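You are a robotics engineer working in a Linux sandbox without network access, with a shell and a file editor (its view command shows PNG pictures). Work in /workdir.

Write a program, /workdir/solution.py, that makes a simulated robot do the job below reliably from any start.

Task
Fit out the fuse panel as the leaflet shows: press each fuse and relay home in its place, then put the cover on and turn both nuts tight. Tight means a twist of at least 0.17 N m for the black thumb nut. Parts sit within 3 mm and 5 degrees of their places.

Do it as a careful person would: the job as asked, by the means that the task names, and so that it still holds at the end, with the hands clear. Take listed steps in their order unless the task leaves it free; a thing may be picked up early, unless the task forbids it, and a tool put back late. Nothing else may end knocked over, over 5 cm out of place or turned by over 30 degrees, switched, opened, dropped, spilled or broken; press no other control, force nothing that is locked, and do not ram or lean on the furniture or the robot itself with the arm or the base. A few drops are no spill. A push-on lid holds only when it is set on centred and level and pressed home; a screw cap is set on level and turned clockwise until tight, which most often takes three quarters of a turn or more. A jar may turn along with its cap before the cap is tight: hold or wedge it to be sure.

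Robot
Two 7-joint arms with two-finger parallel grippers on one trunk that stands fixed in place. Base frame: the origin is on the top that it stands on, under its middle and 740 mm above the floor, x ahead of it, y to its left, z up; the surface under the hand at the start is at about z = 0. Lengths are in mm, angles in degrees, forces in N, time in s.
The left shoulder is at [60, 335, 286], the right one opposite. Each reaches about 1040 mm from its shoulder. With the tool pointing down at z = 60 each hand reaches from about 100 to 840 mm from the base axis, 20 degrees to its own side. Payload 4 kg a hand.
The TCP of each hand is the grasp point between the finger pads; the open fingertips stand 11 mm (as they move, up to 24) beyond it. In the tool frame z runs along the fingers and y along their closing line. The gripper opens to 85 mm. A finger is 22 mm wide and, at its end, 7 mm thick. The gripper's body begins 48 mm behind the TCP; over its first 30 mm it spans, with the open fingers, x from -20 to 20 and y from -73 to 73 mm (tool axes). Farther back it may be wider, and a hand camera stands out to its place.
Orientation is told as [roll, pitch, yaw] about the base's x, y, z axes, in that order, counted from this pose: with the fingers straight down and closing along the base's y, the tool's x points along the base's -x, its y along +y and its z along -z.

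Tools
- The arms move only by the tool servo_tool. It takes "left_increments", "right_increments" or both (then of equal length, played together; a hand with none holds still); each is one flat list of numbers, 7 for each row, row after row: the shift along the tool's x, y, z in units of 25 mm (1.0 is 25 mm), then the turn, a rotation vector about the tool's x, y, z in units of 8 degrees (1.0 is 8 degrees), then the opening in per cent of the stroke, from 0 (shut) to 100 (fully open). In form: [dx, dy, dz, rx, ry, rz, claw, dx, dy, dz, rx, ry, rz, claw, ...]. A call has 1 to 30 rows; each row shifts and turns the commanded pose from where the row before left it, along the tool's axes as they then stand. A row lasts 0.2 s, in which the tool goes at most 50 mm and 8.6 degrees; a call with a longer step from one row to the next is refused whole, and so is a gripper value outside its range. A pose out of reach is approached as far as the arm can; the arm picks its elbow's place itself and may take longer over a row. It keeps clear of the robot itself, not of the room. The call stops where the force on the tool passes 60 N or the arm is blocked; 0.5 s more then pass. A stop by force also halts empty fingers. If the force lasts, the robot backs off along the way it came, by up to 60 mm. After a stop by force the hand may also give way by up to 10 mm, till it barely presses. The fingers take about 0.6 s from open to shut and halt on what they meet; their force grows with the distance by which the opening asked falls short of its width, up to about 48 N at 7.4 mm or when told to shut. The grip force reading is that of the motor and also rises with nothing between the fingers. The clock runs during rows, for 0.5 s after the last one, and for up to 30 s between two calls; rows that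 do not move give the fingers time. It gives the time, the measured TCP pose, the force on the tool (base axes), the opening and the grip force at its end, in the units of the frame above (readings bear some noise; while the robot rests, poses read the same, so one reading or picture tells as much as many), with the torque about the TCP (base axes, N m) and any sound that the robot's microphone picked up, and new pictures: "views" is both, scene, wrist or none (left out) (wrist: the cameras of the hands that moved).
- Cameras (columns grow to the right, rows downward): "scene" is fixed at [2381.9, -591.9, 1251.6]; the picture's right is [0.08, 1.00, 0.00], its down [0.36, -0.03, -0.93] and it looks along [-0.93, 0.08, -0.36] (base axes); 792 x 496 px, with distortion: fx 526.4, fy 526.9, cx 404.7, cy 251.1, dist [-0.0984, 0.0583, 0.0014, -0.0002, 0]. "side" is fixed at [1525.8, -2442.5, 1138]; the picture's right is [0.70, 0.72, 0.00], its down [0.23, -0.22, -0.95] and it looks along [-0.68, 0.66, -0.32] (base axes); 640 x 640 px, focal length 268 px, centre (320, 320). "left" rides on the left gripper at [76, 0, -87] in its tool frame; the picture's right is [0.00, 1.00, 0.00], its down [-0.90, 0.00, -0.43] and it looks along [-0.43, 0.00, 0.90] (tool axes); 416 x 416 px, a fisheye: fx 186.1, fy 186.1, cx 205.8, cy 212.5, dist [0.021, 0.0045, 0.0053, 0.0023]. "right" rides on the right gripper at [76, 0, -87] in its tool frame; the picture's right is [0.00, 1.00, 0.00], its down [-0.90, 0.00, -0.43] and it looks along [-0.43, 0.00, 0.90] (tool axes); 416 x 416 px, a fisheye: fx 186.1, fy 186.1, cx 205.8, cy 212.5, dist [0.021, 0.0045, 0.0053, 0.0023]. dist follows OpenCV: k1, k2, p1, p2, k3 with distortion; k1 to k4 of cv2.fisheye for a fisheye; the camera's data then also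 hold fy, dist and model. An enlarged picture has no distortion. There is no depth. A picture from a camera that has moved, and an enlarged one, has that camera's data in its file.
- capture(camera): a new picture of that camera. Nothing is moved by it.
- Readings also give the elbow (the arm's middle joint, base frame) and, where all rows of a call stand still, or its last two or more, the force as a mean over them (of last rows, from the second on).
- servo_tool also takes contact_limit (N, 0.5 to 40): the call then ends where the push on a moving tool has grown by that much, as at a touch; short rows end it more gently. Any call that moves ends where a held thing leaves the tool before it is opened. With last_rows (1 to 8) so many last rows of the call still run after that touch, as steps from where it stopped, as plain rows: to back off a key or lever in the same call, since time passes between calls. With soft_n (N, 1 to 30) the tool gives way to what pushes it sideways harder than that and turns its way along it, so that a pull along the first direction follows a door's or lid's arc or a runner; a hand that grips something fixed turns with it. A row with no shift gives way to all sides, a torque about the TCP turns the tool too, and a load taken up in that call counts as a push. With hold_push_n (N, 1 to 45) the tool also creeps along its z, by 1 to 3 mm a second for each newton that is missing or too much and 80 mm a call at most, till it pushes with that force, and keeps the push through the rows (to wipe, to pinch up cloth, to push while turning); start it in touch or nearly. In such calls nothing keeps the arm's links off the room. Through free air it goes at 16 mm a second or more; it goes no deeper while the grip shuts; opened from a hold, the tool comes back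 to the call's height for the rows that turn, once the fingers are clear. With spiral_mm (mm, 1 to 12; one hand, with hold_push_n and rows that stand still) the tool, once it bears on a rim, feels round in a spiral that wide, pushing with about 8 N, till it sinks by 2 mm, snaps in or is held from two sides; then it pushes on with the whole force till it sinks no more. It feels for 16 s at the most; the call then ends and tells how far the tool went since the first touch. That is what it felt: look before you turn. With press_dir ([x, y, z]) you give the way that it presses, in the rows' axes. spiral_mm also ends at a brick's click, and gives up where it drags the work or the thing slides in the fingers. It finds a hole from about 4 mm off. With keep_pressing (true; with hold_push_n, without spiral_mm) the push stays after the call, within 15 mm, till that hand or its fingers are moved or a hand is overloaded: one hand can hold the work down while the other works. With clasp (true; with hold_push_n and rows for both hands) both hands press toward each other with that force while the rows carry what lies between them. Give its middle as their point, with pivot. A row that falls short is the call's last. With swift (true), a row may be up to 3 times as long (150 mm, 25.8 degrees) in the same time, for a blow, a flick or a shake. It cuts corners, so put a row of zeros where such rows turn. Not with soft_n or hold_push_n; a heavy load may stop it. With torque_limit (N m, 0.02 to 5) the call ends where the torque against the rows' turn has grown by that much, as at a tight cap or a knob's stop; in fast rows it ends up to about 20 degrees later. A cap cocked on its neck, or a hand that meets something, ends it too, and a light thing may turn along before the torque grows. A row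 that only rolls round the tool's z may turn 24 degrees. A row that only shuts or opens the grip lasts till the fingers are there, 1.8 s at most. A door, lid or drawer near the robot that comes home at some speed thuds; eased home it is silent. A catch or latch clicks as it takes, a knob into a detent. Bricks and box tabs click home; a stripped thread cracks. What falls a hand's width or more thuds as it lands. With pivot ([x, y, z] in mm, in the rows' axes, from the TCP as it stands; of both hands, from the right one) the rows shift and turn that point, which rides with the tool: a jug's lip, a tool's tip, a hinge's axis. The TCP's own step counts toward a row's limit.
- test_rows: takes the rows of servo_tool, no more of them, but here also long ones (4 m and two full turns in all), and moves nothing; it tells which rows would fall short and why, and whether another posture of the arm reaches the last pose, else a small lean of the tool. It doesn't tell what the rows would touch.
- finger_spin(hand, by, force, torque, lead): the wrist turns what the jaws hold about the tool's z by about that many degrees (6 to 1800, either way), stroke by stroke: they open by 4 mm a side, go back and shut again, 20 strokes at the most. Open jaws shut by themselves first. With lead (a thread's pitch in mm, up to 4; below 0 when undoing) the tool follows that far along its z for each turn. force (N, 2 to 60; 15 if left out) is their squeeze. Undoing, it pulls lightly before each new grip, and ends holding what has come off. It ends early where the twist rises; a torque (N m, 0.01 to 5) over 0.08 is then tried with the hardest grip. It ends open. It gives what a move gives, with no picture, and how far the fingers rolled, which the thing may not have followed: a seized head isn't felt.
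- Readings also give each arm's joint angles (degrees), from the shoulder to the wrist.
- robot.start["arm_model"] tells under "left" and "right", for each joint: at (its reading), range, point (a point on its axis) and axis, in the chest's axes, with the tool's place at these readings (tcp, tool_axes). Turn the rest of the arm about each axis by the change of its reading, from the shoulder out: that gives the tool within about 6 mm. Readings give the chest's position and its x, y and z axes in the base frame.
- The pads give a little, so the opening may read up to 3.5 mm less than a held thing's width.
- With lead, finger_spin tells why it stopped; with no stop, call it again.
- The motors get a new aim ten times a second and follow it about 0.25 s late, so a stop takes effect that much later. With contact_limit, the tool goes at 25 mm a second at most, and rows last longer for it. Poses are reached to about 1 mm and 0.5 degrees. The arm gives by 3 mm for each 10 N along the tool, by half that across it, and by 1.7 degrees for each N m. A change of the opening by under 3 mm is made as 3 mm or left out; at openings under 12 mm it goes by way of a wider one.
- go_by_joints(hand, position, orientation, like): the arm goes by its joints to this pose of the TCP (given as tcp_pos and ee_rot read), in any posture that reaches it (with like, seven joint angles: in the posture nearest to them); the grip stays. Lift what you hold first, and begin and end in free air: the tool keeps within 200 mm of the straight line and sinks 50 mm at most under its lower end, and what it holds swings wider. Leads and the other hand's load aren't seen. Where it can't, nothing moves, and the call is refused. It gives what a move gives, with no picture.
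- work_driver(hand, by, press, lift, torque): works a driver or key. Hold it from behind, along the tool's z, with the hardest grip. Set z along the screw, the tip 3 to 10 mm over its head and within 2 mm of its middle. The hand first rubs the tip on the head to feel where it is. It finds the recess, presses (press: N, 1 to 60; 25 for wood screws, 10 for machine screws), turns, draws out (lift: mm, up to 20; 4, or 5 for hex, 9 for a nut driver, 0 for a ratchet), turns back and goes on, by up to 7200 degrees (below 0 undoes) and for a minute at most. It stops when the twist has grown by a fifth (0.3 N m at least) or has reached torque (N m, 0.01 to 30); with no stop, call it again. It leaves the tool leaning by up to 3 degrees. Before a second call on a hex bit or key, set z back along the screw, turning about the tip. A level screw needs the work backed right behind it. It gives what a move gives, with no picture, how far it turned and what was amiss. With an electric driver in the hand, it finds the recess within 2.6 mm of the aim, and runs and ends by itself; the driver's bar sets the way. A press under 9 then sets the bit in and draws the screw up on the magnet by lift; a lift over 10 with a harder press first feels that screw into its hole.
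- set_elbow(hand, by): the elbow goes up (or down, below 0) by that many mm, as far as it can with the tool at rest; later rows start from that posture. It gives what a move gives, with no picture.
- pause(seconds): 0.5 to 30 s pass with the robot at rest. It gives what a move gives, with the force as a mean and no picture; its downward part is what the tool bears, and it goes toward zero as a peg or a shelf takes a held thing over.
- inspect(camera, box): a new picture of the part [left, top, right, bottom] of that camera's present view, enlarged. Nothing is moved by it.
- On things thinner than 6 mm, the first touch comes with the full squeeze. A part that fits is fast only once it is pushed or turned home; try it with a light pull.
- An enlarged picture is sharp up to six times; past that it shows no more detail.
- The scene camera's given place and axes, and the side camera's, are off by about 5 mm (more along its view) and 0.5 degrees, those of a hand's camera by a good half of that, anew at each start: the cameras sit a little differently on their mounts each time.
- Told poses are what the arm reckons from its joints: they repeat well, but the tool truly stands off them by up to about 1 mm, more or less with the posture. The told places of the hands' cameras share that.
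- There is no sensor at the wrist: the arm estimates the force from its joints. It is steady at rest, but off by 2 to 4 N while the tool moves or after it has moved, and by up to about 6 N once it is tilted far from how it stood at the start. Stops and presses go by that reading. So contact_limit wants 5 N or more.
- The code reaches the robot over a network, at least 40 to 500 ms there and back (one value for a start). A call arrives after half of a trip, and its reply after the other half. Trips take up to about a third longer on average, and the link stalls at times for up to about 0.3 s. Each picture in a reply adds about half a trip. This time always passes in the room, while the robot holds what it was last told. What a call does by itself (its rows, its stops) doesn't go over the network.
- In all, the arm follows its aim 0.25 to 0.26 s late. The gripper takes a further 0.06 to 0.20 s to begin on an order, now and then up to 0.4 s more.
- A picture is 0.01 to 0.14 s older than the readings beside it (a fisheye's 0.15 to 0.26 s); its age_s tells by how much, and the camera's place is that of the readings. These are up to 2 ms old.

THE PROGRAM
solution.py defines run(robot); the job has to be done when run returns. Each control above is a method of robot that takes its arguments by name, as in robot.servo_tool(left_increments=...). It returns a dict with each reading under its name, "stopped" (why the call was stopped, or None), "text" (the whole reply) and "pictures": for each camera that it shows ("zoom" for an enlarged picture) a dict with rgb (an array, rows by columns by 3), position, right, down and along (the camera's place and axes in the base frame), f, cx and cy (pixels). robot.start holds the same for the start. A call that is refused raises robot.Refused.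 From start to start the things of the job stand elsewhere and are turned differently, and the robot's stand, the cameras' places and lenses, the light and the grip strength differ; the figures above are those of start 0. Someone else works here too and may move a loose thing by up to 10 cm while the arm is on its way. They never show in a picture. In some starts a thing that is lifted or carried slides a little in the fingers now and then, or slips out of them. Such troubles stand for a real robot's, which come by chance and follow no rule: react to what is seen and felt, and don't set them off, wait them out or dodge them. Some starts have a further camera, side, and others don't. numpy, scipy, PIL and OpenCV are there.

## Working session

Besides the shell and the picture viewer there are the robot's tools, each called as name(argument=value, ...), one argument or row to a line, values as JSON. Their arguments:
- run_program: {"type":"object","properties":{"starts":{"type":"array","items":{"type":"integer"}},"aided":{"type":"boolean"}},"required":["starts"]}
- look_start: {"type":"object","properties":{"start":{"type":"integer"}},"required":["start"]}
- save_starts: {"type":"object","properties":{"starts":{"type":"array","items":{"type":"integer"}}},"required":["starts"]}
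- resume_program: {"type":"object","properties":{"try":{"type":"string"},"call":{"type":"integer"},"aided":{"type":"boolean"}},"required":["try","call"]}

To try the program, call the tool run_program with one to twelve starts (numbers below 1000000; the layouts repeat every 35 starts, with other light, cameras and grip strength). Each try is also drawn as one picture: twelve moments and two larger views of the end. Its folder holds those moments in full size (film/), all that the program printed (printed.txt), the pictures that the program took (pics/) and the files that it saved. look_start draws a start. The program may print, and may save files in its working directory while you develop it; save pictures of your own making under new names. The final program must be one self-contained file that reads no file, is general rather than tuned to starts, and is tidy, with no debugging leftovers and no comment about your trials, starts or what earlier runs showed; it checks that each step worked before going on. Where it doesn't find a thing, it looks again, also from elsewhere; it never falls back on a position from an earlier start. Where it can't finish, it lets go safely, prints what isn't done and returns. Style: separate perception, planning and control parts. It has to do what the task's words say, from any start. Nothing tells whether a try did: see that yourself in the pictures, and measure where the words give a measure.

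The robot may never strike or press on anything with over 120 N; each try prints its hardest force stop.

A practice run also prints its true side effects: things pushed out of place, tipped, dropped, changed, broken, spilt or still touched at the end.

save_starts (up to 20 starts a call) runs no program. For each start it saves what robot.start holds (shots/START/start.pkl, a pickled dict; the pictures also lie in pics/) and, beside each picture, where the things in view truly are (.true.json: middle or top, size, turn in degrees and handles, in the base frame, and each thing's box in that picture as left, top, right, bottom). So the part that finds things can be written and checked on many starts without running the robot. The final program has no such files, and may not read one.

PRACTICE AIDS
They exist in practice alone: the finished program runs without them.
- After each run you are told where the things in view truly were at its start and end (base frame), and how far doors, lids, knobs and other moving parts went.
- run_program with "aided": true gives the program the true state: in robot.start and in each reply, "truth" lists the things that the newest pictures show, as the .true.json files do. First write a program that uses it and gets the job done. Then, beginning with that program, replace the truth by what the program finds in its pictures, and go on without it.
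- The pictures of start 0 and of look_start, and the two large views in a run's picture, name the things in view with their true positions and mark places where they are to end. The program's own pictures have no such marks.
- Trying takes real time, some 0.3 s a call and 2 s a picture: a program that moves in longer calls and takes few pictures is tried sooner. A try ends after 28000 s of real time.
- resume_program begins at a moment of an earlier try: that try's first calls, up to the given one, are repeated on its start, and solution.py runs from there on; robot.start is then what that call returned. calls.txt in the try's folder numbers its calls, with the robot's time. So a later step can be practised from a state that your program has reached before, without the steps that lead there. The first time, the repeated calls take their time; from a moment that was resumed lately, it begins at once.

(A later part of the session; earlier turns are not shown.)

run_program(
  starts=[15,16,17,18,19,20,21,22,23,24],
  aided=true,
)

```text
start 15: the program ran to its end; ended at 34 s after 38 calls; force stops 0; side effects: none; picture: runs/007_start15/film.png
truly, at the start (base frame, mm): panel cover middle [900.0, -49.0, 34.0], turned 169.0 degrees; yellow blade fuse middle [476.0, 45.0, 4.0], turned 168.0 degrees; yellow blade fuse middle [364.0, 64.0, 4.0], turned 78.0 degrees; yellow blade fuse middle [202.0, -203.0, 4.0], turned -37.0 degrees; yellow blade fuse middle [429.0, 52.0, 4.0], turned 37.0 degrees; green blade fuse middle [517.0, -182.0, 7.0], turned -90.0 degrees; green blade fuse middle [536.0, 4.0, 7.0], turned 90.0 degrees; green blade fuse middle [304.0, 49.0, 4.0], turned 17.0 degrees; orange blade fuse middle [219.0, 86.0, 4.0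], turned -109.0 degrees; orange blade fuse middle [260.0, -213.0, 4.0], turned 105.0 degrees; red blade fuse middle [263.0, -59.0, 4.0], turned 1.0 degrees; blue blade fuse middle [415.0, -235.0, 4.0], turned -127.0 degrees; blue blade fuse middle [645.0, 72.0, 4.0], turned -164.0 degrees; brown relay middle [482.0, -289.0, 14.0], turned -115.0 degrees; white relay middle [125.0, -36.0, 14.0], turned -76.0 degrees; black relay middle [339.0, -299.0, 14.0], turned 173.0 degrees
truly, at the end (base frame, mm): panel cover middle [900.0, -49.0, 34.0], turned 169.0 degrees; yellow blade fuse middle [476.0, 45.0, 4.0], turned 168.0 degrees; yellow blade fuse middle [364.0, 64.0, 4.0], turned 78.0 degrees; yellow blade fuse middle [202.0, -203.0, 4.0], turned -37.0 degrees; yellow blade fuse middle [429.0, 52.0, 4.0], turned 37.0 degrees; green blade fuse middle [517.0, -182.0, 7.0], turned -90.0 degrees; green blade fuse middle [536.0, 4.0, 7.0], turned 90.0 degrees; green blade fuse middle [304.0, 49.0, 4.0], turned 17.0 degrees; orange blade fuse middle [219.0, 86.0, 4.0], turned -109.0 degrees; orange blade fuse middle [260.0, -213.0, 4.0], turned 105.0 degrees; red blade fuse middle [263.0, -59.0, 4.0], turned 1.0 degrees; blue blade fuse middle [415.0, -235.0, 4.0], turned -127.0 degrees; blue blade fuse middle [645.0, 72.0, 4.0], turned -164.0 degrees; brown relay middle [482.0, -289.0, 14.0], turned -115.0 degrees; white relay middle [125.0, -36.0, 14.0], turned -76.0 degrees; black relay middle [339.0, -299.0, 14.0], turned 173.0 degrees

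start 16: the program ran to its end; ended at 22 s after 38 calls; force stops 0; side effects: none; picture: runs/007_start16/film.png
truly, at the start (base frame, mm): panel cover middle [957.0, -55.0, 34.0], turned 136.0 degrees; yellow blade fuse middle [228.0, -276.0, 4.0], turned -101.0 degrees; yellow blade fuse middle [178.0, 58.0, 4.0], turned 117.0 degrees; yellow blade fuse middle [323.0, 165.0, 4.0], turned -138.0 degrees; yellow blade fuse middle [539.0, 118.0, 4.0], turned -73.0 degrees; green blade fuse middle [476.0, 111.0, 4.0], turned -49.0 degrees; green blade fuse middle [155.0, -121.0, 4.0], turned -44.0 degrees; green blade fuse middle [261.0, 117.0, 4.0], turned 31.0 degrees; orange blade fuse middle [573.0, -174.0, 4.0], turned 89.0 degrees; orange blade fuse middle [492.0, -251.0, 4.0], turned -77.0 degrees; red blade fuse middle [492.0, -137.0, 6.0], turned -90.0 degrees; blue blade fuse middle [614.0, 58.0, 6.0], turned 108.0 degrees; blue blade fuse middle [499.0, -188.0, 4.0], turned -172.0 degrees; brown relay middle [398.0, 136.0, 14.0], turned 161.0 degrees; white relay middle [186.0, -27.0, 14.0], turned 56.0 degrees; black relay middle [270.0, -186.0, 14.0], turned -121.0 degrees
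truly, at the end (base frame, mm): panel cover middle [957.0, -55.0, 34.0], turned 136.0 degrees; yellow blade fuse middle [228.0, -276.0, 4.0], turned -101.0 degrees; yellow blade fuse middle [178.0, 58.0, 4.0], turned 117.0 degrees; yellow blade fuse middle [323.0, 165.0, 4.0], turned -138.0 degrees; yellow blade fuse middle [539.0, 118.0, 4.0], turned -73.0 degrees; green blade fuse middle [476.0, 111.0, 4.0], turned -49.0 degrees; green blade fuse middle [155.0, -121.0, 4.0], turned -44.0 degrees; green blade fuse middle [261.0, 117.0, 4.0], turned 31.0 degrees; orange blade fuse middle [573.0, -174.0, 4.0], turned 89.0 degrees; orange blade fuse middle [492.0, -251.0, 4.0], turned -77.0 degrees; red blade fuse middle [492.0, -137.0, 6.0], turned -90.0 degrees; blue blade fuse middle [614.0, 58.0, 6.0], turned 108.0 degrees; blue blade fuse middle [499.0, -188.0, 4.0], turned -172.0 degrees; brown relay middle [398.0, 136.0, 14.0], turned 161.0 degrees; white relay middle [186.0, -27.0, 14.0], turned 56.0 degrees; black relay middle [270.0, -186.0, 14.0], turned -121.0 degrees

start 17: the program ran to its end; ended at 29 s after 38 calls; force stops 0; side effects: none; picture: runs/007_start17/film.png
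truly, at the start (base frame, mm): panel cover middle [899.0, -96.0, 34.0], turned -141.0 degrees; yellow blade fuse middle [358.0, -231.0, 4.0], turned 175.0 degrees; yellow blade fuse middle [197.0, 87.0, 4.0], turned 34.0 degrees; yellow blade fuse middle [81.0, -60.0, 4.0], turned 62.0 degrees; yellow blade fuse middle [160.0, 169.0, 4.0], turned -68.0 degrees; green blade fuse middle [57.0, -120.0, 4.0], turned 124.0 degrees; green blade fuse middle [237.0, -6.0, 4.0], turned 145.0 degrees; green blade fuse middle [351.0, 64.0, 4.0], turned -168.0 degrees; orange blade fuse middle [278.0, -227.0, 4.0], turned 158.0 degrees; orange blade fuse middle [265.0, -166.0, 4.0], turned 135.0 degrees; red blade fuse middle [502.0, -207.0, 4.0], turned 118.0 degrees; blue blade fuse middle [409.0, -132.0, 7.0], turned -90.0 degrees; blue blade fuse middle [289.0, 77.0, 4.0], turned -118.0 degrees; brown relay middle [439.0, 57.0, 16.0], turned 90.0 degrees; white relay middle [384.0, 141.0, 14.0], turned -9.0 degrees; black relay middle [93.0, 98.0, 14.0], turned 105.0 degrees
truly, at the end (base frame, mm): panel cover middle [899.0, -96.0, 34.0], turned -141.0 degrees; yellow blade fuse middle [358.0, -231.0, 4.0], turned 175.0 degrees; yellow blade fuse middle [197.0, 87.0, 4.0], turned 34.0 degrees; yellow blade fuse middle [160.0, 169.0, 4.0], turned -68.0 degrees; green blade fuse middle [237.0, -6.0, 4.0], turned 145.0 degrees; green blade fuse middle [351.0, 64.0, 4.0], turned -168.0 degrees; orange blade fuse middle [278.0, -227.0, 4.0], turned 158.0 degrees; orange blade fuse middle [265.0, -166.0, 4.0], turned 135.0 degrees; red blade fuse middle [502.0, -207.0, 4.0], turned 118.0 degrees; blue blade fuse middle [409.0, -132.0, 7.0], turned -90.0 degrees; blue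 blade fuse middle [289.0, 77.0, 4.0], turned -118.0 degrees; brown relay middle [439.0, 57.0, 16.0], turned 90.0 degrees; white relay middle [384.0, 141.0, 14.0], turned -9.0 degrees; black relay middle [93.0, 98.0, 14.0], turned 105.0 degrees; flasher relay middle [262.0, 146.0, 15.0], turned -179.0 degrees; black thumb nut middle [664.0, -83.0, 8.0], turned 162.0 degrees

start 18: the program ran to its end; ended at 20 s after 38 calls; force stops 0; side effects: none; picture: runs/007_start18/film.png
truly, at the start (base frame, mm): panel cover middle [947.0, 18.0, 34.0], turned -23.0 degrees; yellow blade fuse middle [189.0, 93.0, 4.0], turned 157.0 degrees; yellow blade fuse middle [464.0, 153.0, 4.0], turned 103.0 degrees; yellow blade fuse middle [193.0, 15.0, 4.0], turned -43.0 degrees; yellow blade fuse middle [435.0, -33.0, 7.0], turned 0.0 degrees; green blade fuse middle [372.0, -8.0, 4.0], turned -2.0 degrees; green blade fuse middle [322.0, -158.0, 4.0], turned 17.0 degrees; green blade fuse middle [349.0, 105.0, 4.0], turned -138.0 degrees; orange blade fuse middle [571.0, 55.0, 7.0], turned 90.0 degrees; orange blade fuse middle [530.0, -130.0, 7.0], turned -90.0 degrees; red blade fuse middle [546.0, 120.0, 4.0], turned -59.0 degrees; blue blade fuse middle [148.0, -160.0, 4.0], turned -137.0 degrees; blue blade fuse middle [186.0, -97.0, 4.0], turned 38.0 degrees; brown relay middle [447.0, -205.0, 14.0], turned -101.0 degrees; white relay middle [331.0, -243.0, 14.0], turned 167.0 degrees; black relay middle [497.0, 58.0, 16.0], turned 90.0 degrees
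truly, at the end (base frame, mm): panel cover middle [947.0, 18.0, 34.0], turned -23.0 degrees; yellow blade fuse middle [189.0, 93.0, 4.0], turned 157.0 degrees; yellow blade fuse middle [464.0, 153.0, 4.0], turned 103.0 degrees; yellow blade fuse middle [193.0, 15.0, 4.0], turned -43.0 degrees; yellow blade fuse middle [435.0, -33.0, 7.0], turned 0.0 degrees; green blade fuse middle [372.0, -8.0, 4.0], turned -2.0 degrees; green blade fuse middle [322.0, -158.0, 4.0], turned 17.0 degrees; green blade fuse middle [349.0, 105.0, 4.0], turned -138.0 degrees; orange blade fuse middle [571.0, 55.0, 7.0], turned 90.0 degrees; orange blade fuse middle [530.0, -130.0, 7.0], turned -90.0 degrees; red blade fuse middle [546.0, 120.0, 4.0], turned -59.0 degrees; blue blade fuse middle [148.0, -160.0, 4.0], turned -137.0 degrees; blue blade fuse middle [186.0, -97.0, 4.0], turned 38.0 degrees; brown relay middle [447.0, -205.0, 14.0], turned -101.0 degrees; white relay middle [331.0, -243.0, 14.0], turned 167.0 degrees; black relay middle [497.0, 58.0, 16.0], turned 90.0 degrees

start 19: the program ran to its end; ended at 33 s after 38 calls; force stops 0; side effects: none; picture: runs/007_start19/film.png
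truly, at the start (base frame, mm): panel cover middle [816.0, -49.0, 34.0], turned -98.0 degrees; yellow blade fuse middle [262.0, 115.0, 4.0], turned -43.0 degrees; yellow blade fuse middle [583.0, -221.0, 4.0], turned 139.0 degrees; yellow blade fuse middle [219.0, -78.0, 6.0], turned 180.0 degrees; yellow blade fuse middle [343.0, 129.0, 4.0], turned 90.0 degrees; green blade fuse middle [457.0, -213.0, 4.0], turned 53.0 degrees; green blade fuse middle [519.0, -199.0, 4.0], turned 8.0 degrees; green blade fuse middle [457.0, -41.0, 21.0], turned 177.0 degrees; orange blade fuse middle [461.0, 83.0, 4.0], turned 70.0 degrees; orange blade fuse middle [364.0, -205.0, 4.0], turned 76.0 degrees; red blade fuse middle [548.0, -135.0, 6.0], turned -90.0 degrees; blue blade fuse middle [637.0, 125.0, 4.0], turned -66.0 degrees; blue blade fuse middle [685.0, -170.0, 4.0], turned 0.0 degrees; brown relay middle [577.0, 117.0, 14.0], turned -130.0 degrees; white relay middle [197.0, -233.0, 14.0], turned -78.0 degrees; black relay middle [467.0, 145.0, 14.0], turned 111.0 degrees
truly, at the end (base frame, mm): panel cover middle [816.0, -49.0, 34.0], turned -98.0 degrees; yellow blade fuse middle [262.0, 115.0, 4.0], turned -43.0 degrees; yellow blade fuse middle [583.0, -221.0, 4.0], turned 139.0 degrees; yellow blade fuse middle [219.0, -78.0, 6.0], turned 180.0 degrees; yellow blade fuse middle [343.0, 129.0, 4.0], turned 90.0 degrees; green blade fuse middle [457.0, -213.0, 4.0], turned 53.0 degrees; green blade fuse middle [519.0, -199.0, 4.0], turned 8.0 degrees; green blade fuse middle [457.0, -41.0, 21.0], turned 177.0 degrees; orange blade fuse middle [461.0, 83.0, 4.0], turned 70.0 degrees; orange blade fuse middle [364.0, -205.0, 4.0], turned 76.0 degrees;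 red blade fuse middle [548.0, -135.0, 6.0], turned -90.0 degrees; blue blade fuse middle [637.0, 125.0, 4.0], turned -66.0 degrees; blue blade fuse middle [685.0, -170.0, 4.0], turned 0.0 degrees; brown relay middle [577.0, 117.0, 14.0], turned -130.0 degrees; white relay middle [197.0, -233.0, 14.0], turned -78.0 degrees; black relay middle [467.0, 145.0, 14.0], turned 111.0 degrees

start 20: the program ran to its end; ended at 28 s after 38 calls; force stops 0; side effects: none; picture: runs/007_start20/film.png
truly, at the start (base frame, mm): panel cover middle [971.0, -31.0, 34.0], turned 57.0 degrees; yellow blade fuse middle [437.0, 34.0, 7.0], turned 0.0 degrees; yellow blade fuse middle [151.0, -140.0, 4.0], turned -59.0 degrees; yellow blade fuse middle [204.0, 70.0, 4.0], turned -177.0 degrees; yellow blade fuse middle [280.0, 96.0, 4.0], turned -103.0 degrees; green blade fuse middle [380.0, -7.0, 4.0], turned 177.0 degrees; green blade fuse middle [618.0, -167.0, 4.0], turned -69.0 degrees; green blade fuse middle [243.0, -8.0, 6.0], turned 90.0 degrees; orange blade fuse middle [234.0, -232.0, 4.0], turned -68.0 degrees; orange blade fuse middle [566.0, 83.0, 4.0], turned 91.0 degrees; red blade fuse middle [367.0, -166.0, 4.0], turned 83.0 degrees; blue blade fuse middle [363.0, 125.0, 4.0], turned 127.0 degrees; blue blade fuse middle [498.0, -203.0, 4.0], turned 0.0 degrees; brown relay middle [674.0, 123.0, 14.0], turned -77.0 degrees; white relay middle [294.0, -212.0, 14.0], turned -135.0 degrees; black relay middle [120.0, -3.0, 14.0], turned 0.0 degrees
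truly, at the end (base frame, mm): panel cover middle [971.0, -31.0, 34.0], turned 57.0 degrees; yellow blade fuse middle [437.0, 34.0, 7.0], turned 0.0 degrees; yellow blade fuse middle [151.0, -140.0, 4.0], turned -59.0 degrees; yellow blade fuse middle [204.0, 70.0, 4.0], turned -177.0 degrees; yellow blade fuse middle [280.0, 96.0, 4.0], turned -103.0 degrees; green blade fuse middle [380.0, -7.0, 4.0], turned 177.0 degrees; green blade fuse middle [618.0, -167.0, 4.0], turned -69.0 degrees; green blade fuse middle [243.0, -8.0, 6.0], turned 90.0 degrees; orange blade fuse middle [234.0, -232.0, 4.0], turned -68.0 degrees; orange blade fuse middle [566.0, 83.0, 4.0], turned 91.0 degrees; red blade fuse middle [367.0, -166.0, 4.0], turned 83.0 degrees; blue blade fuse middle [363.0, 125.0, 4.0], turned 127.0 degrees; blue blade fuse middle [498.0, -203.0, 4.0], turned 0.0 degrees; brown relay middle [674.0, 123.0, 14.0], turned -77.0 degrees; white relay middle [294.0, -212.0, 14.0], turned -135.0 degrees; black relay middle [120.0, -3.0, 14.0], turned 0.0 degrees

start 21: the program ran to its end; ended at 25 s after 38 calls; force stops 0; side effects: none; picture: runs/007_start21/film.png
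truly, at the start (base frame, mm): panel cover middle [921.0, 152.0, 34.0], turned -78.0 degrees; yellow blade fuse middle [507.0, -164.0, 4.0], turned -89.0 degrees; yellow blade fuse middle [507.0, 115.0, 4.0], turned -151.0 degrees; yellow blade fuse middle [366.0, -269.0, 4.0], turned 29.0 degrees; yellow blade fuse middle [444.0, 73.0, 4.0], turned 139.0 degrees; green blade fuse middle [787.0, -136.0, 4.0], turned 92.0 degrees; green blade fuse middle [335.0, 104.0, 4.0], turned 177.0 degrees; green blade fuse middle [225.0, -246.0, 4.0], turned 99.0 degrees; orange blade fuse middle [176.0, -161.0, 4.0], turned 22.0 degrees; orange blade fuse middle [629.0, 52.0, 7.0], turned 90.0 degrees; red blade fuse middle [385.0, -6.0, 4.0], turned -89.0 degrees; blue blade fuse middle [603.0, 153.0, 4.0], turned 53.0 degrees; blue blade fuse middle [714.0, 22.0, 8.0], turned 0.0 degrees; brown relay middle [425.0, 150.0, 14.0], turned 54.0 degrees; white relay middle [524.0, -241.0, 14.0], turned -13.0 degrees; black relay middle [229.0, 147.0, 14.0], turned 151.0 degrees
truly, at the end (base frame, mm): panel cover middle [921.0, 152.0, 34.0], turned -78.0 degrees; yellow blade fuse middle [507.0, -164.0, 4.0], turned -89.0 degrees; yellow blade fuse middle [507.0, 115.0, 4.0], turned -151.0 degrees; yellow blade fuse middle [366.0, -269.0, 4.0], turned 29.0 degrees; yellow blade fuse middle [444.0, 73.0, 4.0], turned 139.0 degrees; green blade fuse middle [787.0, -136.0, 4.0], turned 92.0 degrees; green blade fuse middle [335.0, 104.0, 4.0], turned 177.0 degrees; green blade fuse middle [225.0, -246.0, 4.0], turned 99.0 degrees; orange blade fuse middle [176.0, -161.0, 4.0], turned 22.0 degrees; orange blade fuse middle [629.0, 52.0, 7.0], turned 90.0 degrees; red blade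 fuse middle [385.0, -6.0, 4.0], turned -89.0 degrees; blue blade fuse middle [603.0, 153.0, 4.0], turned 53.0 degrees; blue blade fuse middle [714.0, 22.0, 8.0], turned 0.0 degrees; brown relay middle [425.0, 150.0, 14.0], turned 54.0 degrees; white relay middle [524.0, -241.0, 14.0], turned -13.0 degrees; black relay middle [229.0, 147.0, 14.0], turned 151.0 degrees

start 22: the program ran to its end; ended at 23 s after 38 calls; force stops 0; side effects: none; picture: runs/007_start22/film.png
truly, at the start (base frame, mm): panel cover middle [924.0, 46.0, 34.0], turned -65.0 degrees; yellow blade fuse middle [424.0, -188.0, 4.0], turned -90.0 degrees; yellow blade fuse middle [587.0, -188.0, 4.0], turned -109.0 degrees; yellow blade fuse middle [261.0, -313.0, 4.0], turned 33.0 degrees; yellow blade fuse middle [468.0, 26.0, 4.0], turned -143.0 degrees; green blade fuse middle [555.0, 32.0, 4.0], turned -167.0 degrees; green blade fuse middle [180.0, -135.0, 4.0], turned -13.0 degrees; green blade fuse middle [441.0, -236.0, 4.0], turned 3.0 degrees; orange blade fuse middle [275.0, -221.0, 4.0], turned 21.0 degrees; orange blade fuse middle [122.0, -25.0, 4.0], turned 52.0 degrees; red blade fuse middle [277.0, 91.0, 4.0], turned -143.0 degrees; blue blade fuse middle [580.0, 5.0, 4.0], turned 82.0 degrees; blue blade fuse middle [435.0, -28.0, 6.0], turned 180.0 degrees; brown relay middle [637.0, 29.0, 14.0], turned -154.0 degrees; white relay middle [467.0, 103.0, 14.0], turned 92.0 degrees; black relay middle [319.0, -291.0, 14.0], turned -67.0 degrees
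truly, at the end (base frame, mm): panel cover middle [924.0, 46.0, 34.0], turned -65.0 degrees; yellow blade fuse middle [424.0, -188.0, 4.0], turned -90.0 degrees; yellow blade fuse middle [587.0, -188.0, 4.0], turned -109.0 degrees; yellow blade fuse middle [261.0, -313.0, 4.0], turned 33.0 degrees; yellow blade fuse middle [468.0, 26.0, 4.0], turned -143.0 degrees; green blade fuse middle [555.0, 32.0, 4.0], turned -167.0 degrees; green blade fuse middle [180.0, -135.0, 4.0], turned -13.0 degrees; green blade fuse middle [441.0, -236.0, 4.0], turned 3.0 degrees; orange blade fuse middle [275.0, -221.0, 4.0], turned 21.0 degrees; orange blade fuse middle [122.0, -25.0, 4.0], turned 52.0 degrees; red blade fuse middle [277.0, 91.0, 4.0], turned -143.0 degrees; blue blade fuse middle [580.0, 5.0, 4.0], turned 82.0 degrees; blue blade fuse middle [435.0, -28.0, 6.0], turned 180.0 degrees; brown relay middle [637.0, 29.0, 14.0], turned -154.0 degrees; white relay middle [467.0, 103.0, 14.0], turned 92.0 degrees; black relay middle [319.0, -291.0, 14.0], turned -67.0 degrees

start 23: the program ran to its end; ended at 33 s after 38 calls; force stops 0; side effects: none; picture: runs/007_start23/film.png
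truly, at the start (base frame, mm): panel cover middle [891.0, 93.0, 34.0], turned -95.0 degrees; yellow blade fuse middle [349.0, -4.0, 4.0], turned -10.0 degrees; yellow blade fuse middle [473.0, -44.0, 21.0], turned -58.0 degrees; yellow blade fuse middle [144.0, 7.0, 4.0], turned 137.0 degrees; yellow blade fuse middle [303.0, -250.0, 4.0], turned 3.0 degrees; green blade fuse middle [333.0, -308.0, 4.0], turned 155.0 degrees; green blade fuse middle [250.0, 134.0, 4.0], turned -65.0 degrees; green blade fuse middle [164.0, -69.0, 4.0], turned 1.0 degrees; orange blade fuse middle [444.0, -143.0, 4.0], turned 10.0 degrees; orange blade fuse middle [563.0, -230.0, 4.0], turned 58.0 degrees; red blade fuse middle [447.0, -3.0, 8.0], turned -180.0 degrees; blue blade fuse middle [494.0, 113.0, 4.0], turned 80.0 degrees; blue blade fuse middle [754.0, -166.0, 4.0], turned -62.0 degrees; brown relay middle [374.0, 103.0, 14.0], turned -89.0 degrees; white relay middle [259.0, 239.0, 14.0], turned 29.0 degrees; black relay middle [430.0, 147.0, 14.0], turned 87.0 degrees
truly, at the end (base frame, mm): panel cover middle [891.0, 93.0, 34.0], turned -95.0 degrees; yellow blade fuse middle [349.0, -4.0, 4.0], turned -10.0 degrees; yellow blade fuse middle [473.0, -44.0, 21.0], turned -58.0 degrees; yellow blade fuse middle [144.0, 7.0, 4.0], turned 137.0 degrees; yellow blade fuse middle [303.0, -250.0, 4.0], turned 3.0 degrees; green blade fuse middle [333.0, -308.0, 4.0], turned 155.0 degrees; green blade fuse middle [250.0, 134.0, 4.0], turned -65.0 degrees; green blade fuse middle [164.0, -69.0, 4.0], turned 1.0 degrees; orange blade fuse middle [444.0, -143.0, 4.0], turned 10.0 degrees; orange blade fuse middle [563.0, -230.0, 4.0], turned 58.0 degrees; red blade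 fuse middle [447.0, -3.0, 8.0], turned -180.0 degrees; blue blade fuse middle [494.0, 113.0, 4.0], turned 80.0 degrees; blue blade fuse middle [754.0, -166.0, 4.0], turned -62.0 degrees; brown relay middle [374.0, 103.0, 14.0], turned -89.0 degrees; white relay middle [259.0, 239.0, 14.0], turned 29.0 degrees; black relay middle [430.0, 147.0, 14.0], turned 87.0 degrees

start 24: the program ran to its end; ended at 32 s after 38 calls; force stops 0; side effects: none; picture: runs/007_start24/film.png
truly, at the start (base frame, mm): panel cover middle [949.0, -6.0, 34.0], turned 29.0 degrees; yellow blade fuse middle [474.0, 7.0, 6.0], turned 90.0 degrees; yellow blade fuse middle [530.0, 7.0, 7.0], turned 90.0 degrees; yellow blade fuse middle [565.0, -256.0, 4.0], turned -94.0 degrees; yellow blade fuse middle [505.0, -236.0, 4.0], turned 16.0 degrees; green blade fuse middle [374.0, 63.0, 4.0], turned 100.0 degrees; green blade fuse middle [611.0, 68.0, 4.0], turned -149.0 degrees; green blade fuse middle [538.0, 116.0, 4.0], turned -138.0 degrees; orange blade fuse middle [274.0, -331.0, 4.0], turned -165.0 degrees; orange blade fuse middle [445.0, -69.0, 7.0], turned -180.0 degrees; red blade fuse middle [290.0, 136.0, 4.0], turned -7.0 degrees; blue blade fuse middle [471.0, -316.0, 4.0], turned -97.0 degrees; blue blade fuse middle [191.0, 39.0, 4.0], turned 96.0 degrees; brown relay middle [555.0, -185.0, 16.0], turned -97.0 degrees; white relay middle [356.0, 128.0, 14.0], turned -134.0 degrees; black relay middle [286.0, -226.0, 14.0], turned 13.0 degrees
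truly, at the end (base frame, mm): panel cover middle [949.0, -6.0, 34.0], turned 29.0 degrees; yellow blade fuse middle [474.0, 7.0, 6.0], turned 90.0 degrees; yellow blade fuse middle [530.0, 7.0, 7.0], turned 90.0 degrees; yellow blade fuse middle [565.0, -256.0, 4.0], turned -94.0 degrees; yellow blade fuse middle [505.0, -236.0, 4.0], turned 16.0 degrees; green blade fuse middle [374.0, 63.0, 4.0], turned 100.0 degrees; green blade fuse middle [611.0, 68.0, 4.0], turned -149.0 degrees; green blade fuse middle [538.0, 116.0, 4.0], turned -138.0 degrees; orange blade fuse middle [274.0, -331.0, 4.0], turned -165.0 degrees; orange blade fuse middle [445.0, -69.0, 7.0], turned -180.0 degrees; red blade fuse middle [290.0, 136.0, 4.0], turned -7.0 degrees; blue blade fuse middle [471.0, -316.0, 4.0], turned -97.0 degrees; blue blade fuse middle [191.0, 39.0, 4.0], turned 96.0 degrees; brown relay middle [555.0, -185.0, 16.0], turned -97.0 degrees; white relay middle [356.0, 128.0, 14.0], turned -134.0 degrees; black relay middle [286.0, -226.0, 14.0], turned 13.0 degrees
```

run_program(
  starts=[25,26,27,28,29,30,31,32,33,34],
  aided=true,
)

```text
start 25: the program ran to its end; ended at 34 s after 38 calls; force stops 0; side effects: none; picture: runs/008_start25/film.png
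truly, at the start (base frame, mm): panel cover middle [872.0, -107.0, 34.0], turned -87.0 degrees; yellow blade fuse middle [77.0, -37.0, 4.0], turned -79.0 degrees; yellow blade fuse middle [500.0, -172.0, 4.0], turned -170.0 degrees; yellow blade fuse middle [99.0, -180.0, 4.0], turned 97.0 degrees; yellow blade fuse middle [452.0, 63.0, 4.0], turned -90.0 degrees; green blade fuse middle [373.0, 29.0, 8.0], turned 56.0 degrees; green blade fuse middle [80.0, 60.0, 4.0], turned 149.0 degrees; green blade fuse middle [342.0, 107.0, 4.0], turned -18.0 degrees; orange blade fuse middle [337.0, -254.0, 4.0], turned -137.0 degrees; orange blade fuse middle [321.0, -195.0, 4.0], turned -27.0 degrees; red blade fuse middle [249.0, 114.0, 4.0], turned 128.0 degrees; blue blade fuse middle [129.0, -23.0, 7.0], turned 180.0 degrees; blue blade fuse middle [399.0, -206.0, 4.0], turned 119.0 degrees; brown relay middle [180.0, 156.0, 14.0], turned 123.0 degrees; white relay middle [432.0, 118.0, 14.0], turned -21.0 degrees; black relay middle [531.0, 54.0, 17.0], turned 90.0 degrees
truly, at the end (base frame, mm): panel cover middle [872.0, -107.0, 34.0], turned -87.0 degrees; yellow blade fuse middle [77.0, -37.0, 4.0], turned -79.0 degrees; yellow blade fuse middle [500.0, -172.0, 4.0], turned -170.0 degrees; yellow blade fuse middle [99.0, -180.0, 4.0], turned 97.0 degrees; yellow blade fuse middle [452.0, 63.0, 4.0], turned -90.0 degrees; green blade fuse middle [373.0, 29.0, 8.0], turned 56.0 degrees; green blade fuse middle [80.0, 60.0, 4.0], turned 149.0 degrees; green blade fuse middle [342.0, 107.0, 4.0], turned -18.0 degrees; orange blade fuse middle [337.0, -254.0, 4.0], turned -137.0 degrees; orange blade fuse middle [321.0, -195.0, 4.0], turned -27.0 degrees; red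 blade fuse middle [249.0, 114.0, 4.0], turned 128.0 degrees; blue blade fuse middle [129.0, -23.0, 7.0], turned 180.0 degrees; blue blade fuse middle [399.0, -206.0, 4.0], turned 119.0 degrees; brown relay middle [180.0, 156.0, 14.0], turned 123.0 degrees; white relay middle [432.0, 118.0, 14.0], turned -21.0 degrees; black relay middle [531.0, 54.0, 17.0], turned 90.0 degrees

start 26: the program ran to its end; ended at 27 s after 38 calls; force stops 0; side effects: none; picture: runs/008_start26/film.png
truly, at the start (base frame, mm): panel cover middle [927.0, 100.0, 34.0], turned 92.0 degrees; yellow blade fuse middle [382.0, 151.0, 4.0], turned 150.0 degrees; yellow blade fuse middle [417.0, -281.0, 4.0], turned -57.0 degrees; yellow blade fuse middle [247.0, -142.0, 4.0], turned -63.0 degrees; yellow blade fuse middle [467.0, 44.0, 8.0], turned 90.0 degrees; green blade fuse middle [538.0, -131.0, 4.0], turned -87.0 degrees; green blade fuse middle [221.0, -237.0, 4.0], turned 117.0 degrees; green blade fuse middle [479.0, -154.0, 4.0], turned -63.0 degrees; orange blade fuse middle [224.0, -31.0, 7.0], turned 180.0 degrees; orange blade fuse middle [462.0, 138.0, 4.0], turned 134.0 degrees; red blade fuse middle [565.0, -223.0, 4.0], turned 109.0 degrees; blue blade fuse middle [326.0, 90.0, 4.0], turned -175.0 degrees; blue blade fuse middle [347.0, -169.0, 4.0], turned 161.0 degrees; brown relay middle [419.0, -209.0, 14.0], turned -73.0 degrees; white relay middle [523.0, 136.0, 14.0], turned -85.0 degrees; black relay middle [647.0, -179.0, 14.0], turned -60.0 degrees
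truly, at the end (base frame, mm): panel cover middle [927.0, 100.0, 34.0], turned 92.0 degrees; yellow blade fuse middle [382.0, 151.0, 4.0], turned 150.0 degrees; yellow blade fuse middle [417.0, -281.0, 4.0], turned -57.0 degrees; yellow blade fuse middle [247.0, -142.0, 4.0], turned -63.0 degrees; yellow blade fuse middle [467.0, 44.0, 8.0], turned 90.0 degrees; green blade fuse middle [538.0, -131.0, 4.0], turned -87.0 degrees; green blade fuse middle [221.0, -237.0, 4.0], turned 117.0 degrees; green blade fuse middle [479.0, -154.0, 4.0], turned -63.0 degrees; orange blade fuse middle [224.0, -31.0, 7.0], turned 180.0 degrees; orange blade fuse middle [462.0, 138.0, 4.0], turned 134.0 degrees; red blade fuse middle [565.0, -223.0, 4.0], turned 109.0 degrees; blue blade fuse middle [326.0, 90.0, 4.0], turned -175.0 degrees; blue blade fuse middle [347.0, -169.0, 4.0], turned 161.0 degrees; brown relay middle [419.0, -209.0, 14.0], turned -73.0 degrees; white relay middle [523.0, 136.0, 14.0], turned -85.0 degrees; black relay middle [647.0, -179.0, 14.0], turned -60.0 degrees

start 27: the program ran to its end; ended at 23 s after 38 calls; force stops 0; side effects: none; picture: runs/008_start27/film.png
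truly, at the start (base frame, mm): panel cover middle [918.0, 9.0, 34.0], turned -103.0 degrees; yellow blade fuse middle [451.0, -157.0, 4.0], turned 40.0 degrees; yellow blade fuse middle [468.0, -106.0, 8.0], turned -116.0 degrees; yellow blade fuse middle [159.0, -2.0, 4.0], turned 123.0 degrees; yellow blade fuse middle [461.0, -30.0, 21.0], turned -52.0 degrees; green blade fuse middle [564.0, -205.0, 4.0], turned 5.0 degrees; green blade fuse middle [686.0, 19.0, 8.0], turned 61.0 degrees; green blade fuse middle [322.0, -247.0, 4.0], turned 154.0 degrees; orange blade fuse middle [564.0, -259.0, 4.0], turned 14.0 degrees; orange blade fuse middle [353.0, 112.0, 4.0], turned 57.0 degrees; red blade fuse middle [237.0, -131.0, 4.0], turned -51.0 degrees; blue blade fuse middle [456.0, 94.0, 4.0], turned 27.0 degrees; blue blade fuse middle [380.0, -204.0, 4.0], turned -117.0 degrees; brown relay middle [588.0, 94.0, 14.0], turned 102.0 degrees; white relay middle [259.0, 162.0, 14.0], turned -84.0 degrees; black relay middle [470.0, 23.0, 18.0], turned 133.0 degrees
truly, at the end (base frame, mm): panel cover middle [918.0, 9.0, 34.0], turned -103.0 degrees; yellow blade fuse middle [451.0, -157.0, 4.0], turned 40.0 degrees; yellow blade fuse middle [468.0, -106.0, 8.0], turned -116.0 degrees; yellow blade fuse middle [159.0, -2.0, 4.0], turned 123.0 degrees; yellow blade fuse middle [461.0, -30.0, 21.0], turned -52.0 degrees; green blade fuse middle [564.0, -205.0, 4.0], turned 5.0 degrees; green blade fuse middle [686.0, 19.0, 8.0], turned 61.0 degrees; green blade fuse middle [322.0, -247.0, 4.0], turned 154.0 degrees; orange blade fuse middle [564.0, -259.0, 4.0], turned 14.0 degrees; orange blade fuse middle [353.0, 112.0, 4.0], turned 57.0 degrees; red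 blade fuse middle [237.0, -131.0, 4.0], turned -51.0 degrees; blue blade fuse middle [456.0, 94.0, 4.0], turned 27.0 degrees; blue blade fuse middle [380.0, -204.0, 4.0], turned -117.0 degrees; brown relay middle [588.0, 94.0, 14.0], turned 102.0 degrees; white relay middle [259.0, 162.0, 14.0], turned -84.0 degrees; black relay middle [470.0, 23.0, 18.0], turned 133.0 degrees

start 28: the program ran to its end; ended at 27 s after 38 calls; force stops 0; side effects: none; picture: runs/008_start28/film.png
truly, at the start (base frame, mm): panel cover middle [929.0, -97.0, 34.0], turned -18.0 degrees; yellow blade fuse middle [491.0, -274.0, 4.0], turned 73.0 degrees; yellow blade fuse middle [281.0, -303.0, 4.0], turned -78.0 degrees; yellow blade fuse middle [355.0, -272.0, 4.0], turned 143.0 degrees; yellow blade fuse middle [631.0, 19.0, 4.0], turned -11.0 degrees; green blade fuse middle [529.0, -213.0, 4.0], turned -118.0 degrees; green blade fuse middle [660.0, -254.0, 4.0], turned -105.0 degrees; green blade fuse middle [203.0, -275.0, 4.0], turned -85.0 degrees; orange blade fuse middle [181.0, 51.0, 4.0], turned -45.0 degrees; orange blade fuse middle [240.0, 43.0, 4.0], turned -107.0 degrees; red blade fuse middle [382.0, 59.0, 4.0], turned -62.0 degrees; blue blade fuse middle [441.0, -173.0, 8.0], turned -169.0 degrees; blue blade fuse middle [713.0, -127.0, 7.0], turned 0.0 degrees; brown relay middle [168.0, -173.0, 14.0], turned -76.0 degrees; white relay middle [433.0, -11.0, 18.0], turned -178.0 degrees; black relay middle [429.0, -256.0, 14.0], turned 147.0 degrees
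truly, at the end (base frame, mm): panel cover middle [929.0, -97.0, 34.0], turned -18.0 degrees; yellow blade fuse middle [491.0, -274.0, 4.0], turned 73.0 degrees; yellow blade fuse middle [281.0, -303.0, 4.0], turned -78.0 degrees; yellow blade fuse middle [355.0, -272.0, 4.0], turned 143.0 degrees; yellow blade fuse middle [631.0, 19.0, 4.0], turned -11.0 degrees; green blade fuse middle [529.0, -213.0, 4.0], turned -118.0 degrees; green blade fuse middle [660.0, -254.0, 4.0], turned -105.0 degrees; green blade fuse middle [203.0, -275.0, 4.0], turned -85.0 degrees; orange blade fuse middle [181.0, 51.0, 4.0], turned -45.0 degrees; orange blade fuse middle [240.0, 43.0, 4.0], turned -107.0 degrees; red blade fuse middle [382.0, 59.0, 4.0], turned -62.0 degrees; blue blade fuse middle [441.0, -173.0, 8.0], turned -169.0 degrees; blue blade fuse middle [713.0, -127.0, 7.0], turned 0.0 degrees; brown relay middle [168.0, -173.0, 14.0], turned -76.0 degrees; white relay middle [433.0, -11.0, 18.0], turned -178.0 degrees; black relay middle [429.0, -256.0, 14.0], turned 147.0 degrees

start 29: the program ran to its end; ended at 23 s after 38 calls; force stops 0; side effects: none; picture: runs/008_start29/film.png
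truly, at the start (base frame, mm): panel cover middle [920.0, 132.0, 34.0], turned 58.0 degrees; yellow blade fuse middle [490.0, -129.0, 4.0], turned -90.0 degrees; yellow blade fuse middle [242.0, 167.0, 4.0], turned 133.0 degrees; yellow blade fuse middle [377.0, 78.0, 4.0], turned -63.0 degrees; yellow blade fuse middle [291.0, 103.0, 4.0], turned -151.0 degrees; green blade fuse middle [593.0, -132.0, 7.0], turned -90.0 degrees; green blade fuse middle [438.0, -52.0, 7.0], turned 180.0 degrees; green blade fuse middle [264.0, -7.0, 4.0], turned 136.0 degrees; orange blade fuse middle [270.0, -201.0, 4.0], turned 139.0 degrees; orange blade fuse middle [540.0, 166.0, 4.0], turned -70.0 degrees; red blade fuse middle [182.0, -157.0, 4.0], turned 16.0 degrees; blue blade fuse middle [451.0, 92.0, 4.0], turned 57.0 degrees; blue blade fuse middle [587.0, -214.0, 4.0], turned -117.0 degrees; brown relay middle [527.0, -244.0, 14.0], turned -137.0 degrees; white relay middle [444.0, -262.0, 14.0], turned -170.0 degrees; black relay middle [376.0, -210.0, 14.0], turned -158.0 degrees
truly, at the end (base frame, mm): panel cover middle [920.0, 132.0, 34.0], turned 58.0 degrees; yellow blade fuse middle [490.0, -129.0, 4.0], turned -90.0 degrees; yellow blade fuse middle [242.0, 167.0, 4.0], turned 133.0 degrees; yellow blade fuse middle [377.0, 78.0, 4.0], turned -63.0 degrees; yellow blade fuse middle [291.0, 103.0, 4.0], turned -151.0 degrees; green blade fuse middle [593.0, -132.0, 7.0], turned -90.0 degrees; green blade fuse middle [438.0, -52.0, 7.0], turned 180.0 degrees; green blade fuse middle [264.0, -7.0, 4.0], turned 136.0 degrees; orange blade fuse middle [270.0, -201.0, 4.0], turned 139.0 degrees; orange blade fuse middle [540.0, 166.0, 4.0], turned -70.0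 degrees; red blade fuse middle [182.0, -157.0, 4.0], turned 16.0 degrees; blue blade fuse middle [451.0, 92.0, 4.0], turned 57.0 degrees; blue blade fuse middle [587.0, -214.0, 4.0], turned -117.0 degrees; brown relay middle [527.0, -244.0, 14.0], turned -137.0 degrees; white relay middle [444.0, -262.0, 14.0], turned -170.0 degrees; black relay middle [376.0, -210.0, 14.0], turned -158.0 degrees

start 30: the program ran to its end; ended at 21 s after 38 calls; force stops 0; side effects: none; picture: runs/008_start30/film.png
truly, at the start (base frame, mm): panel cover middle [898.0, 100.0, 34.0], turned 78.0 degrees; yellow blade fuse middle [165.0, 64.0, 4.0], turned -149.0 degrees; yellow blade fuse middle [463.0, 34.0, 8.0], turned 144.0 degrees; yellow blade fuse middle [310.0, 133.0, 4.0], turned -132.0 degrees; yellow blade fuse middle [558.0, -171.0, 4.0], turned -43.0 degrees; green blade fuse middle [349.0, -259.0, 4.0], turned -41.0 degrees; green blade fuse middle [217.0, 2.0, 5.0], turned -123.0 degrees; green blade fuse middle [392.0, 132.0, 4.0], turned -110.0 degrees; orange blade fuse middle [300.0, 73.0, 4.0], turned 89.0 degrees; orange blade fuse middle [518.0, 121.0, 4.0], turned 63.0 degrees; red blade fuse middle [550.0, 66.0, 4.0], turned -92.0 degrees; blue blade fuse middle [458.0, 109.0, 4.0], turned -132.0 degrees; blue blade fuse middle [166.0, -224.0, 4.0], turned 38.0 degrees; brown relay middle [156.0, -17.0, 14.0], turned -106.0 degrees; white relay middle [436.0, -84.0, 16.0], turned -180.0 degrees; black relay middle [157.0, -84.0, 14.0], turned -125.0 degrees
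truly, at the end (base frame, mm): panel cover middle [898.0, 100.0, 34.0], turned 78.0 degrees; yellow blade fuse middle [165.0, 64.0, 4.0], turned -149.0 degrees; yellow blade fuse middle [463.0, 34.0, 8.0], turned 144.0 degrees; yellow blade fuse middle [310.0, 133.0, 4.0], turned -132.0 degrees; yellow blade fuse middle [558.0, -171.0, 4.0], turned -43.0 degrees; green blade fuse middle [349.0, -259.0, 4.0], turned -41.0 degrees; green blade fuse middle [217.0, 2.0, 5.0], turned -123.0 degrees; green blade fuse middle [392.0, 132.0, 4.0], turned -110.0 degrees; orange blade fuse middle [300.0, 73.0, 4.0], turned 89.0 degrees; orange blade fuse middle [518.0, 121.0, 4.0], turned 63.0 degrees; red blade fuse middle [550.0, 66.0, 4.0], turned -92.0 degrees; blue blade fuse middle [458.0, 109.0, 4.0], turned -132.0 degrees; blue blade fuse middle [166.0, -224.0, 4.0], turned 38.0 degrees; brown relay middle [156.0, -17.0, 14.0], turned -106.0 degrees; white relay middle [436.0, -84.0, 16.0], turned -180.0 degrees; black relay middle [157.0, -84.0, 14.0], turned -125.0 degrees

start 31: the program ran to its end; ended at 35 s after 38 calls; force stops 0; side effects: none; picture: runs/008_start31/film.png
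truly, at the start (base frame, mm): panel cover middle [899.0, 38.0, 34.0], turned -163.0 degrees; yellow blade fuse middle [125.0, -117.0, 4.0], turned -55.0 degrees; yellow blade fuse middle [467.0, -12.0, 14.0], turned 98.0 degrees; yellow blade fuse middle [455.0, 18.0, 8.0], turned -122.0 degrees; yellow blade fuse middle [470.0, -71.0, 8.0], turned -156.0 degrees; green blade fuse middle [686.0, 136.0, 4.0], turned 87.0 degrees; green blade fuse middle [579.0, -128.0, 7.0], turned -90.0 degrees; green blade fuse middle [515.0, -179.0, 4.0], turned -122.0 degrees; orange blade fuse middle [158.0, -23.0, 4.0], turned -58.0 degrees; orange blade fuse middle [654.0, -174.0, 4.0], turned -91.0 degrees; red blade fuse middle [208.0, 127.0, 4.0], turned -21.0 degrees; blue blade fuse middle [570.0, 86.0, 4.0], turned -26.0 degrees; blue blade fuse middle [470.0, 165.0, 4.0], turned 82.0 degrees; brown relay middle [370.0, -185.0, 14.0], turned -83.0 degrees; white relay middle [296.0, -174.0, 14.0], turned 178.0 degrees; black relay middle [466.0, 85.0, 14.0], turned 180.0 degrees
truly, at the end (base frame, mm): panel cover middle [899.0, 38.0, 34.0], turned -163.0 degrees; yellow blade fuse middle [125.0, -117.0, 4.0], turned -55.0 degrees; yellow blade fuse middle [467.0, -12.0, 14.0], turned 98.0 degrees; yellow blade fuse middle [455.0, 18.0, 8.0], turned -122.0 degrees; yellow blade fuse middle [470.0, -71.0, 8.0], turned -156.0 degrees; green blade fuse middle [686.0, 136.0, 4.0], turned 87.0 degrees; green blade fuse middle [579.0, -128.0, 7.0], turned -90.0 degrees; green blade fuse middle [515.0, -179.0, 4.0], turned -122.0 degrees; orange blade fuse middle [158.0, -23.0, 4.0], turned -58.0 degrees; orange blade fuse middle [654.0, -174.0, 4.0], turned -91.0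 degrees; red blade fuse middle [208.0, 127.0, 4.0], turned -21.0 degrees; blue blade fuse middle [570.0, 86.0, 4.0], turned -26.0 degrees; blue blade fuse middle [470.0, 165.0, 4.0], turned 82.0 degrees; brown relay middle [370.0, -185.0, 14.0], turned -83.0 degrees; white relay middle [296.0, -174.0, 14.0], turned 178.0 degrees; black relay middle [466.0, 85.0, 14.0], turned 180.0 degrees

start 32: the program ran to its end; ended at 31 s after 38 calls; force stops 0; side effects: none; picture: runs/008_start32/film.png
truly, at the start (base frame, mm): panel cover middle [912.0, 20.0, 34.0], turned 150.0 degrees; yellow blade fuse middle [482.0, -278.0, 4.0], turned -78.0 degrees; yellow blade fuse middle [151.0, -75.0, 4.0], turned 162.0 degrees; yellow blade fuse middle [371.0, 2.0, 12.0], turned 99.0 degrees; yellow blade fuse middle [428.0, -152.0, 4.0], turned -83.0 degrees; green blade fuse middle [427.0, -241.0, 4.0], turned -32.0 degrees; green blade fuse middle [559.0, -185.0, 4.0], turned -34.0 degrees; green blade fuse middle [551.0, 156.0, 4.0], turned -37.0 degrees; orange blade fuse middle [329.0, 100.0, 4.0], turned 148.0 degrees; orange blade fuse middle [570.0, 87.0, 4.0], turned -155.0 degrees; red blade fuse middle [446.0, -55.0, 8.0], turned -180.0 degrees; blue blade fuse middle [404.0, 102.0, 4.0], turned 1.0 degrees; blue blade fuse middle [581.0, -268.0, 4.0], turned -150.0 degrees; brown relay middle [221.0, 123.0, 14.0], turned -55.0 degrees; white relay middle [391.0, 215.0, 14.0], turned -154.0 degrees; black relay middle [433.0, 36.0, 18.0], turned -78.0 degrees
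truly, at the end (base frame, mm): panel cover middle [912.0, 20.0, 34.0], turned 150.0 degrees; yellow blade fuse middle [482.0, -278.0, 4.0], turned -78.0 degrees; yellow blade fuse middle [151.0, -75.0, 4.0], turned 162.0 degrees; yellow blade fuse middle [371.0, 2.0, 12.0], turned 99.0 degrees; yellow blade fuse middle [428.0, -152.0, 4.0], turned -83.0 degrees; green blade fuse middle [427.0, -241.0, 4.0], turned -32.0 degrees; green blade fuse middle [559.0, -185.0, 4.0], turned -34.0 degrees; green blade fuse middle [551.0, 156.0, 4.0], turned -37.0 degrees; orange blade fuse middle [329.0, 100.0, 4.0], turned 148.0 degrees; orange blade fuse middle [570.0, 87.0, 4.0], turned -155.0 degrees; red blade fuse middle [446.0, -55.0, 8.0], turned -180.0 degrees; blue blade fuse middle [404.0, 102.0, 4.0], turned 1.0 degrees; blue blade fuse middle [581.0, -268.0, 4.0], turned -150.0 degrees; brown relay middle [221.0, 123.0, 14.0], turned -55.0 degrees; white relay middle [391.0, 215.0, 14.0], turned -154.0 degrees; black relay middle [433.0, 36.0, 18.0], turned -78.0 degrees

start 33: the program ran to its end; ended at 22 s after 38 calls; force stops 0; side effects: none; picture: runs/008_start33/film.png
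truly, at the start (base frame, mm): panel cover middle [942.0, 21.0, 34.0], turned 124.0 degrees; yellow blade fuse middle [614.0, -186.0, 5.0], turned -88.0 degrees; yellow blade fuse middle [464.0, -150.0, 8.0], turned -165.0 degrees; yellow blade fuse middle [535.0, -226.0, 4.0], turned -163.0 degrees; yellow blade fuse middle [539.0, 116.0, 4.0], turned -64.0 degrees; green blade fuse middle [685.0, -269.0, 4.0], turned 42.0 degrees; green blade fuse middle [368.0, 59.0, 4.0], turned -105.0 degrees; green blade fuse middle [443.0, 66.0, 4.0], turned -27.0 degrees; orange blade fuse middle [148.0, -182.0, 4.0], turned 19.0 degrees; orange blade fuse middle [150.0, -100.0, 4.0], turned 96.0 degrees; red blade fuse middle [378.0, -280.0, 4.0], turned 67.0 degrees; blue blade fuse middle [346.0, -218.0, 4.0], turned -151.0 degrees; blue blade fuse middle [248.0, -272.0, 4.0], turned 8.0 degrees; brown relay middle [603.0, 60.0, 14.0], turned 109.0 degrees; white relay middle [318.0, 129.0, 14.0], turned -146.0 degrees; black relay middle [439.0, -29.0, 18.0], turned 178.0 degrees
truly, at the end (base frame, mm): panel cover middle [942.0, 21.0, 34.0], turned 124.0 degrees; yellow blade fuse middle [614.0, -186.0, 5.0], turned -88.0 degrees; yellow blade fuse middle [464.0, -150.0, 8.0], turned -165.0 degrees; yellow blade fuse middle [535.0, -226.0, 4.0], turned -163.0 degrees; yellow blade fuse middle [539.0, 116.0, 4.0], turned -64.0 degrees; green blade fuse middle [685.0, -269.0, 4.0], turned 42.0 degrees; green blade fuse middle [368.0, 59.0, 4.0], turned -105.0 degrees; green blade fuse middle [443.0, 66.0, 4.0], turned -27.0 degrees; orange blade fuse middle [148.0, -182.0, 4.0], turned 19.0 degrees; orange blade fuse middle [150.0, -100.0, 4.0], turned 96.0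 degrees; red blade fuse middle [378.0, -280.0, 4.0], turned 67.0 degrees; blue blade fuse middle [346.0, -218.0, 4.0], turned -151.0 degrees; blue blade fuse middle [248.0, -272.0, 4.0], turned 8.0 degrees; brown relay middle [603.0, 60.0, 14.0], turned 109.0 degrees; white relay middle [318.0, 129.0, 14.0], turned -146.0 degrees; black relay middle [439.0, -29.0, 18.0], turned 178.0 degrees

start 34: the program ran to its end; ended at 35 s after 38 calls; force stops 0; side effects: none; picture: runs/008_start34/film.png
truly, at the start (base frame, mm): panel cover middle [961.0, 73.0, 34.0], turned -167.0 degrees; yellow blade fuse middle [174.0, -40.0, 4.0], turned -45.0 degrees; yellow blade fuse middle [548.0, 138.0, 4.0], turned -120.0 degrees; yellow blade fuse middle [519.0, -145.0, 4.0], turned 147.0 degrees; yellow blade fuse middle [487.0, 84.0, 4.0], turned -3.0 degrees; green blade fuse middle [449.0, -230.0, 4.0], turned -62.0 degrees; green blade fuse middle [302.0, -218.0, 4.0], turned 153.0 degrees; green blade fuse middle [140.0, -107.0, 4.0], turned -104.0 degrees; orange blade fuse middle [229.0, -117.0, 8.0], turned -97.0 degrees; orange blade fuse middle [326.0, 102.0, 4.0], turned -142.0 degrees; red blade fuse middle [611.0, 60.0, 5.0], turned 88.0 degrees; blue blade fuse middle [473.0, -67.0, 8.0], turned -60.0 degrees; blue blade fuse middle [186.0, 88.0, 4.0], turned 173.0 degrees; brown relay middle [433.0, -37.0, 17.0], turned 0.0 degrees; white relay middle [507.0, -266.0, 14.0], turned 162.0 degrees; black relay middle [611.0, -151.0, 14.0], turned -163.0 degrees
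truly, at the end (base frame, mm): panel cover middle [961.0, 73.0, 34.0], turned -167.0 degrees; yellow blade fuse middle [174.0, -40.0, 4.0], turned -45.0 degrees; yellow blade fuse middle [548.0, 138.0, 4.0], turned -120.0 degrees; yellow blade fuse middle [519.0, -145.0, 4.0], turned 147.0 degrees; yellow blade fuse middle [487.0, 84.0, 4.0], turned -3.0 degrees; green blade fuse middle [449.0, -230.0, 4.0], turned -62.0 degrees; green blade fuse middle [302.0, -218.0, 4.0], turned 153.0 degrees; green blade fuse middle [140.0, -107.0, 4.0], turned -104.0 degrees; orange blade fuse middle [229.0, -117.0, 8.0], turned -97.0 degrees; orange blade fuse middle [326.0, 102.0, 4.0], turned -142.0 degrees; red blade fuse middle [611.0, 60.0, 5.0], turned 88.0 degrees; blue blade fuse middle [473.0, -67.0, 8.0], turned -60.0 degrees; blue blade fuse middle [186.0, 88.0, 4.0], turned 173.0 degrees; brown relay middle [433.0, -37.0, 17.0], turned 0.0 degrees; white relay middle [507.0, -266.0, 14.0], turned 162.0 degrees; black relay middle [611.0, -151.0, 14.0], turned -163.0 degrees
```

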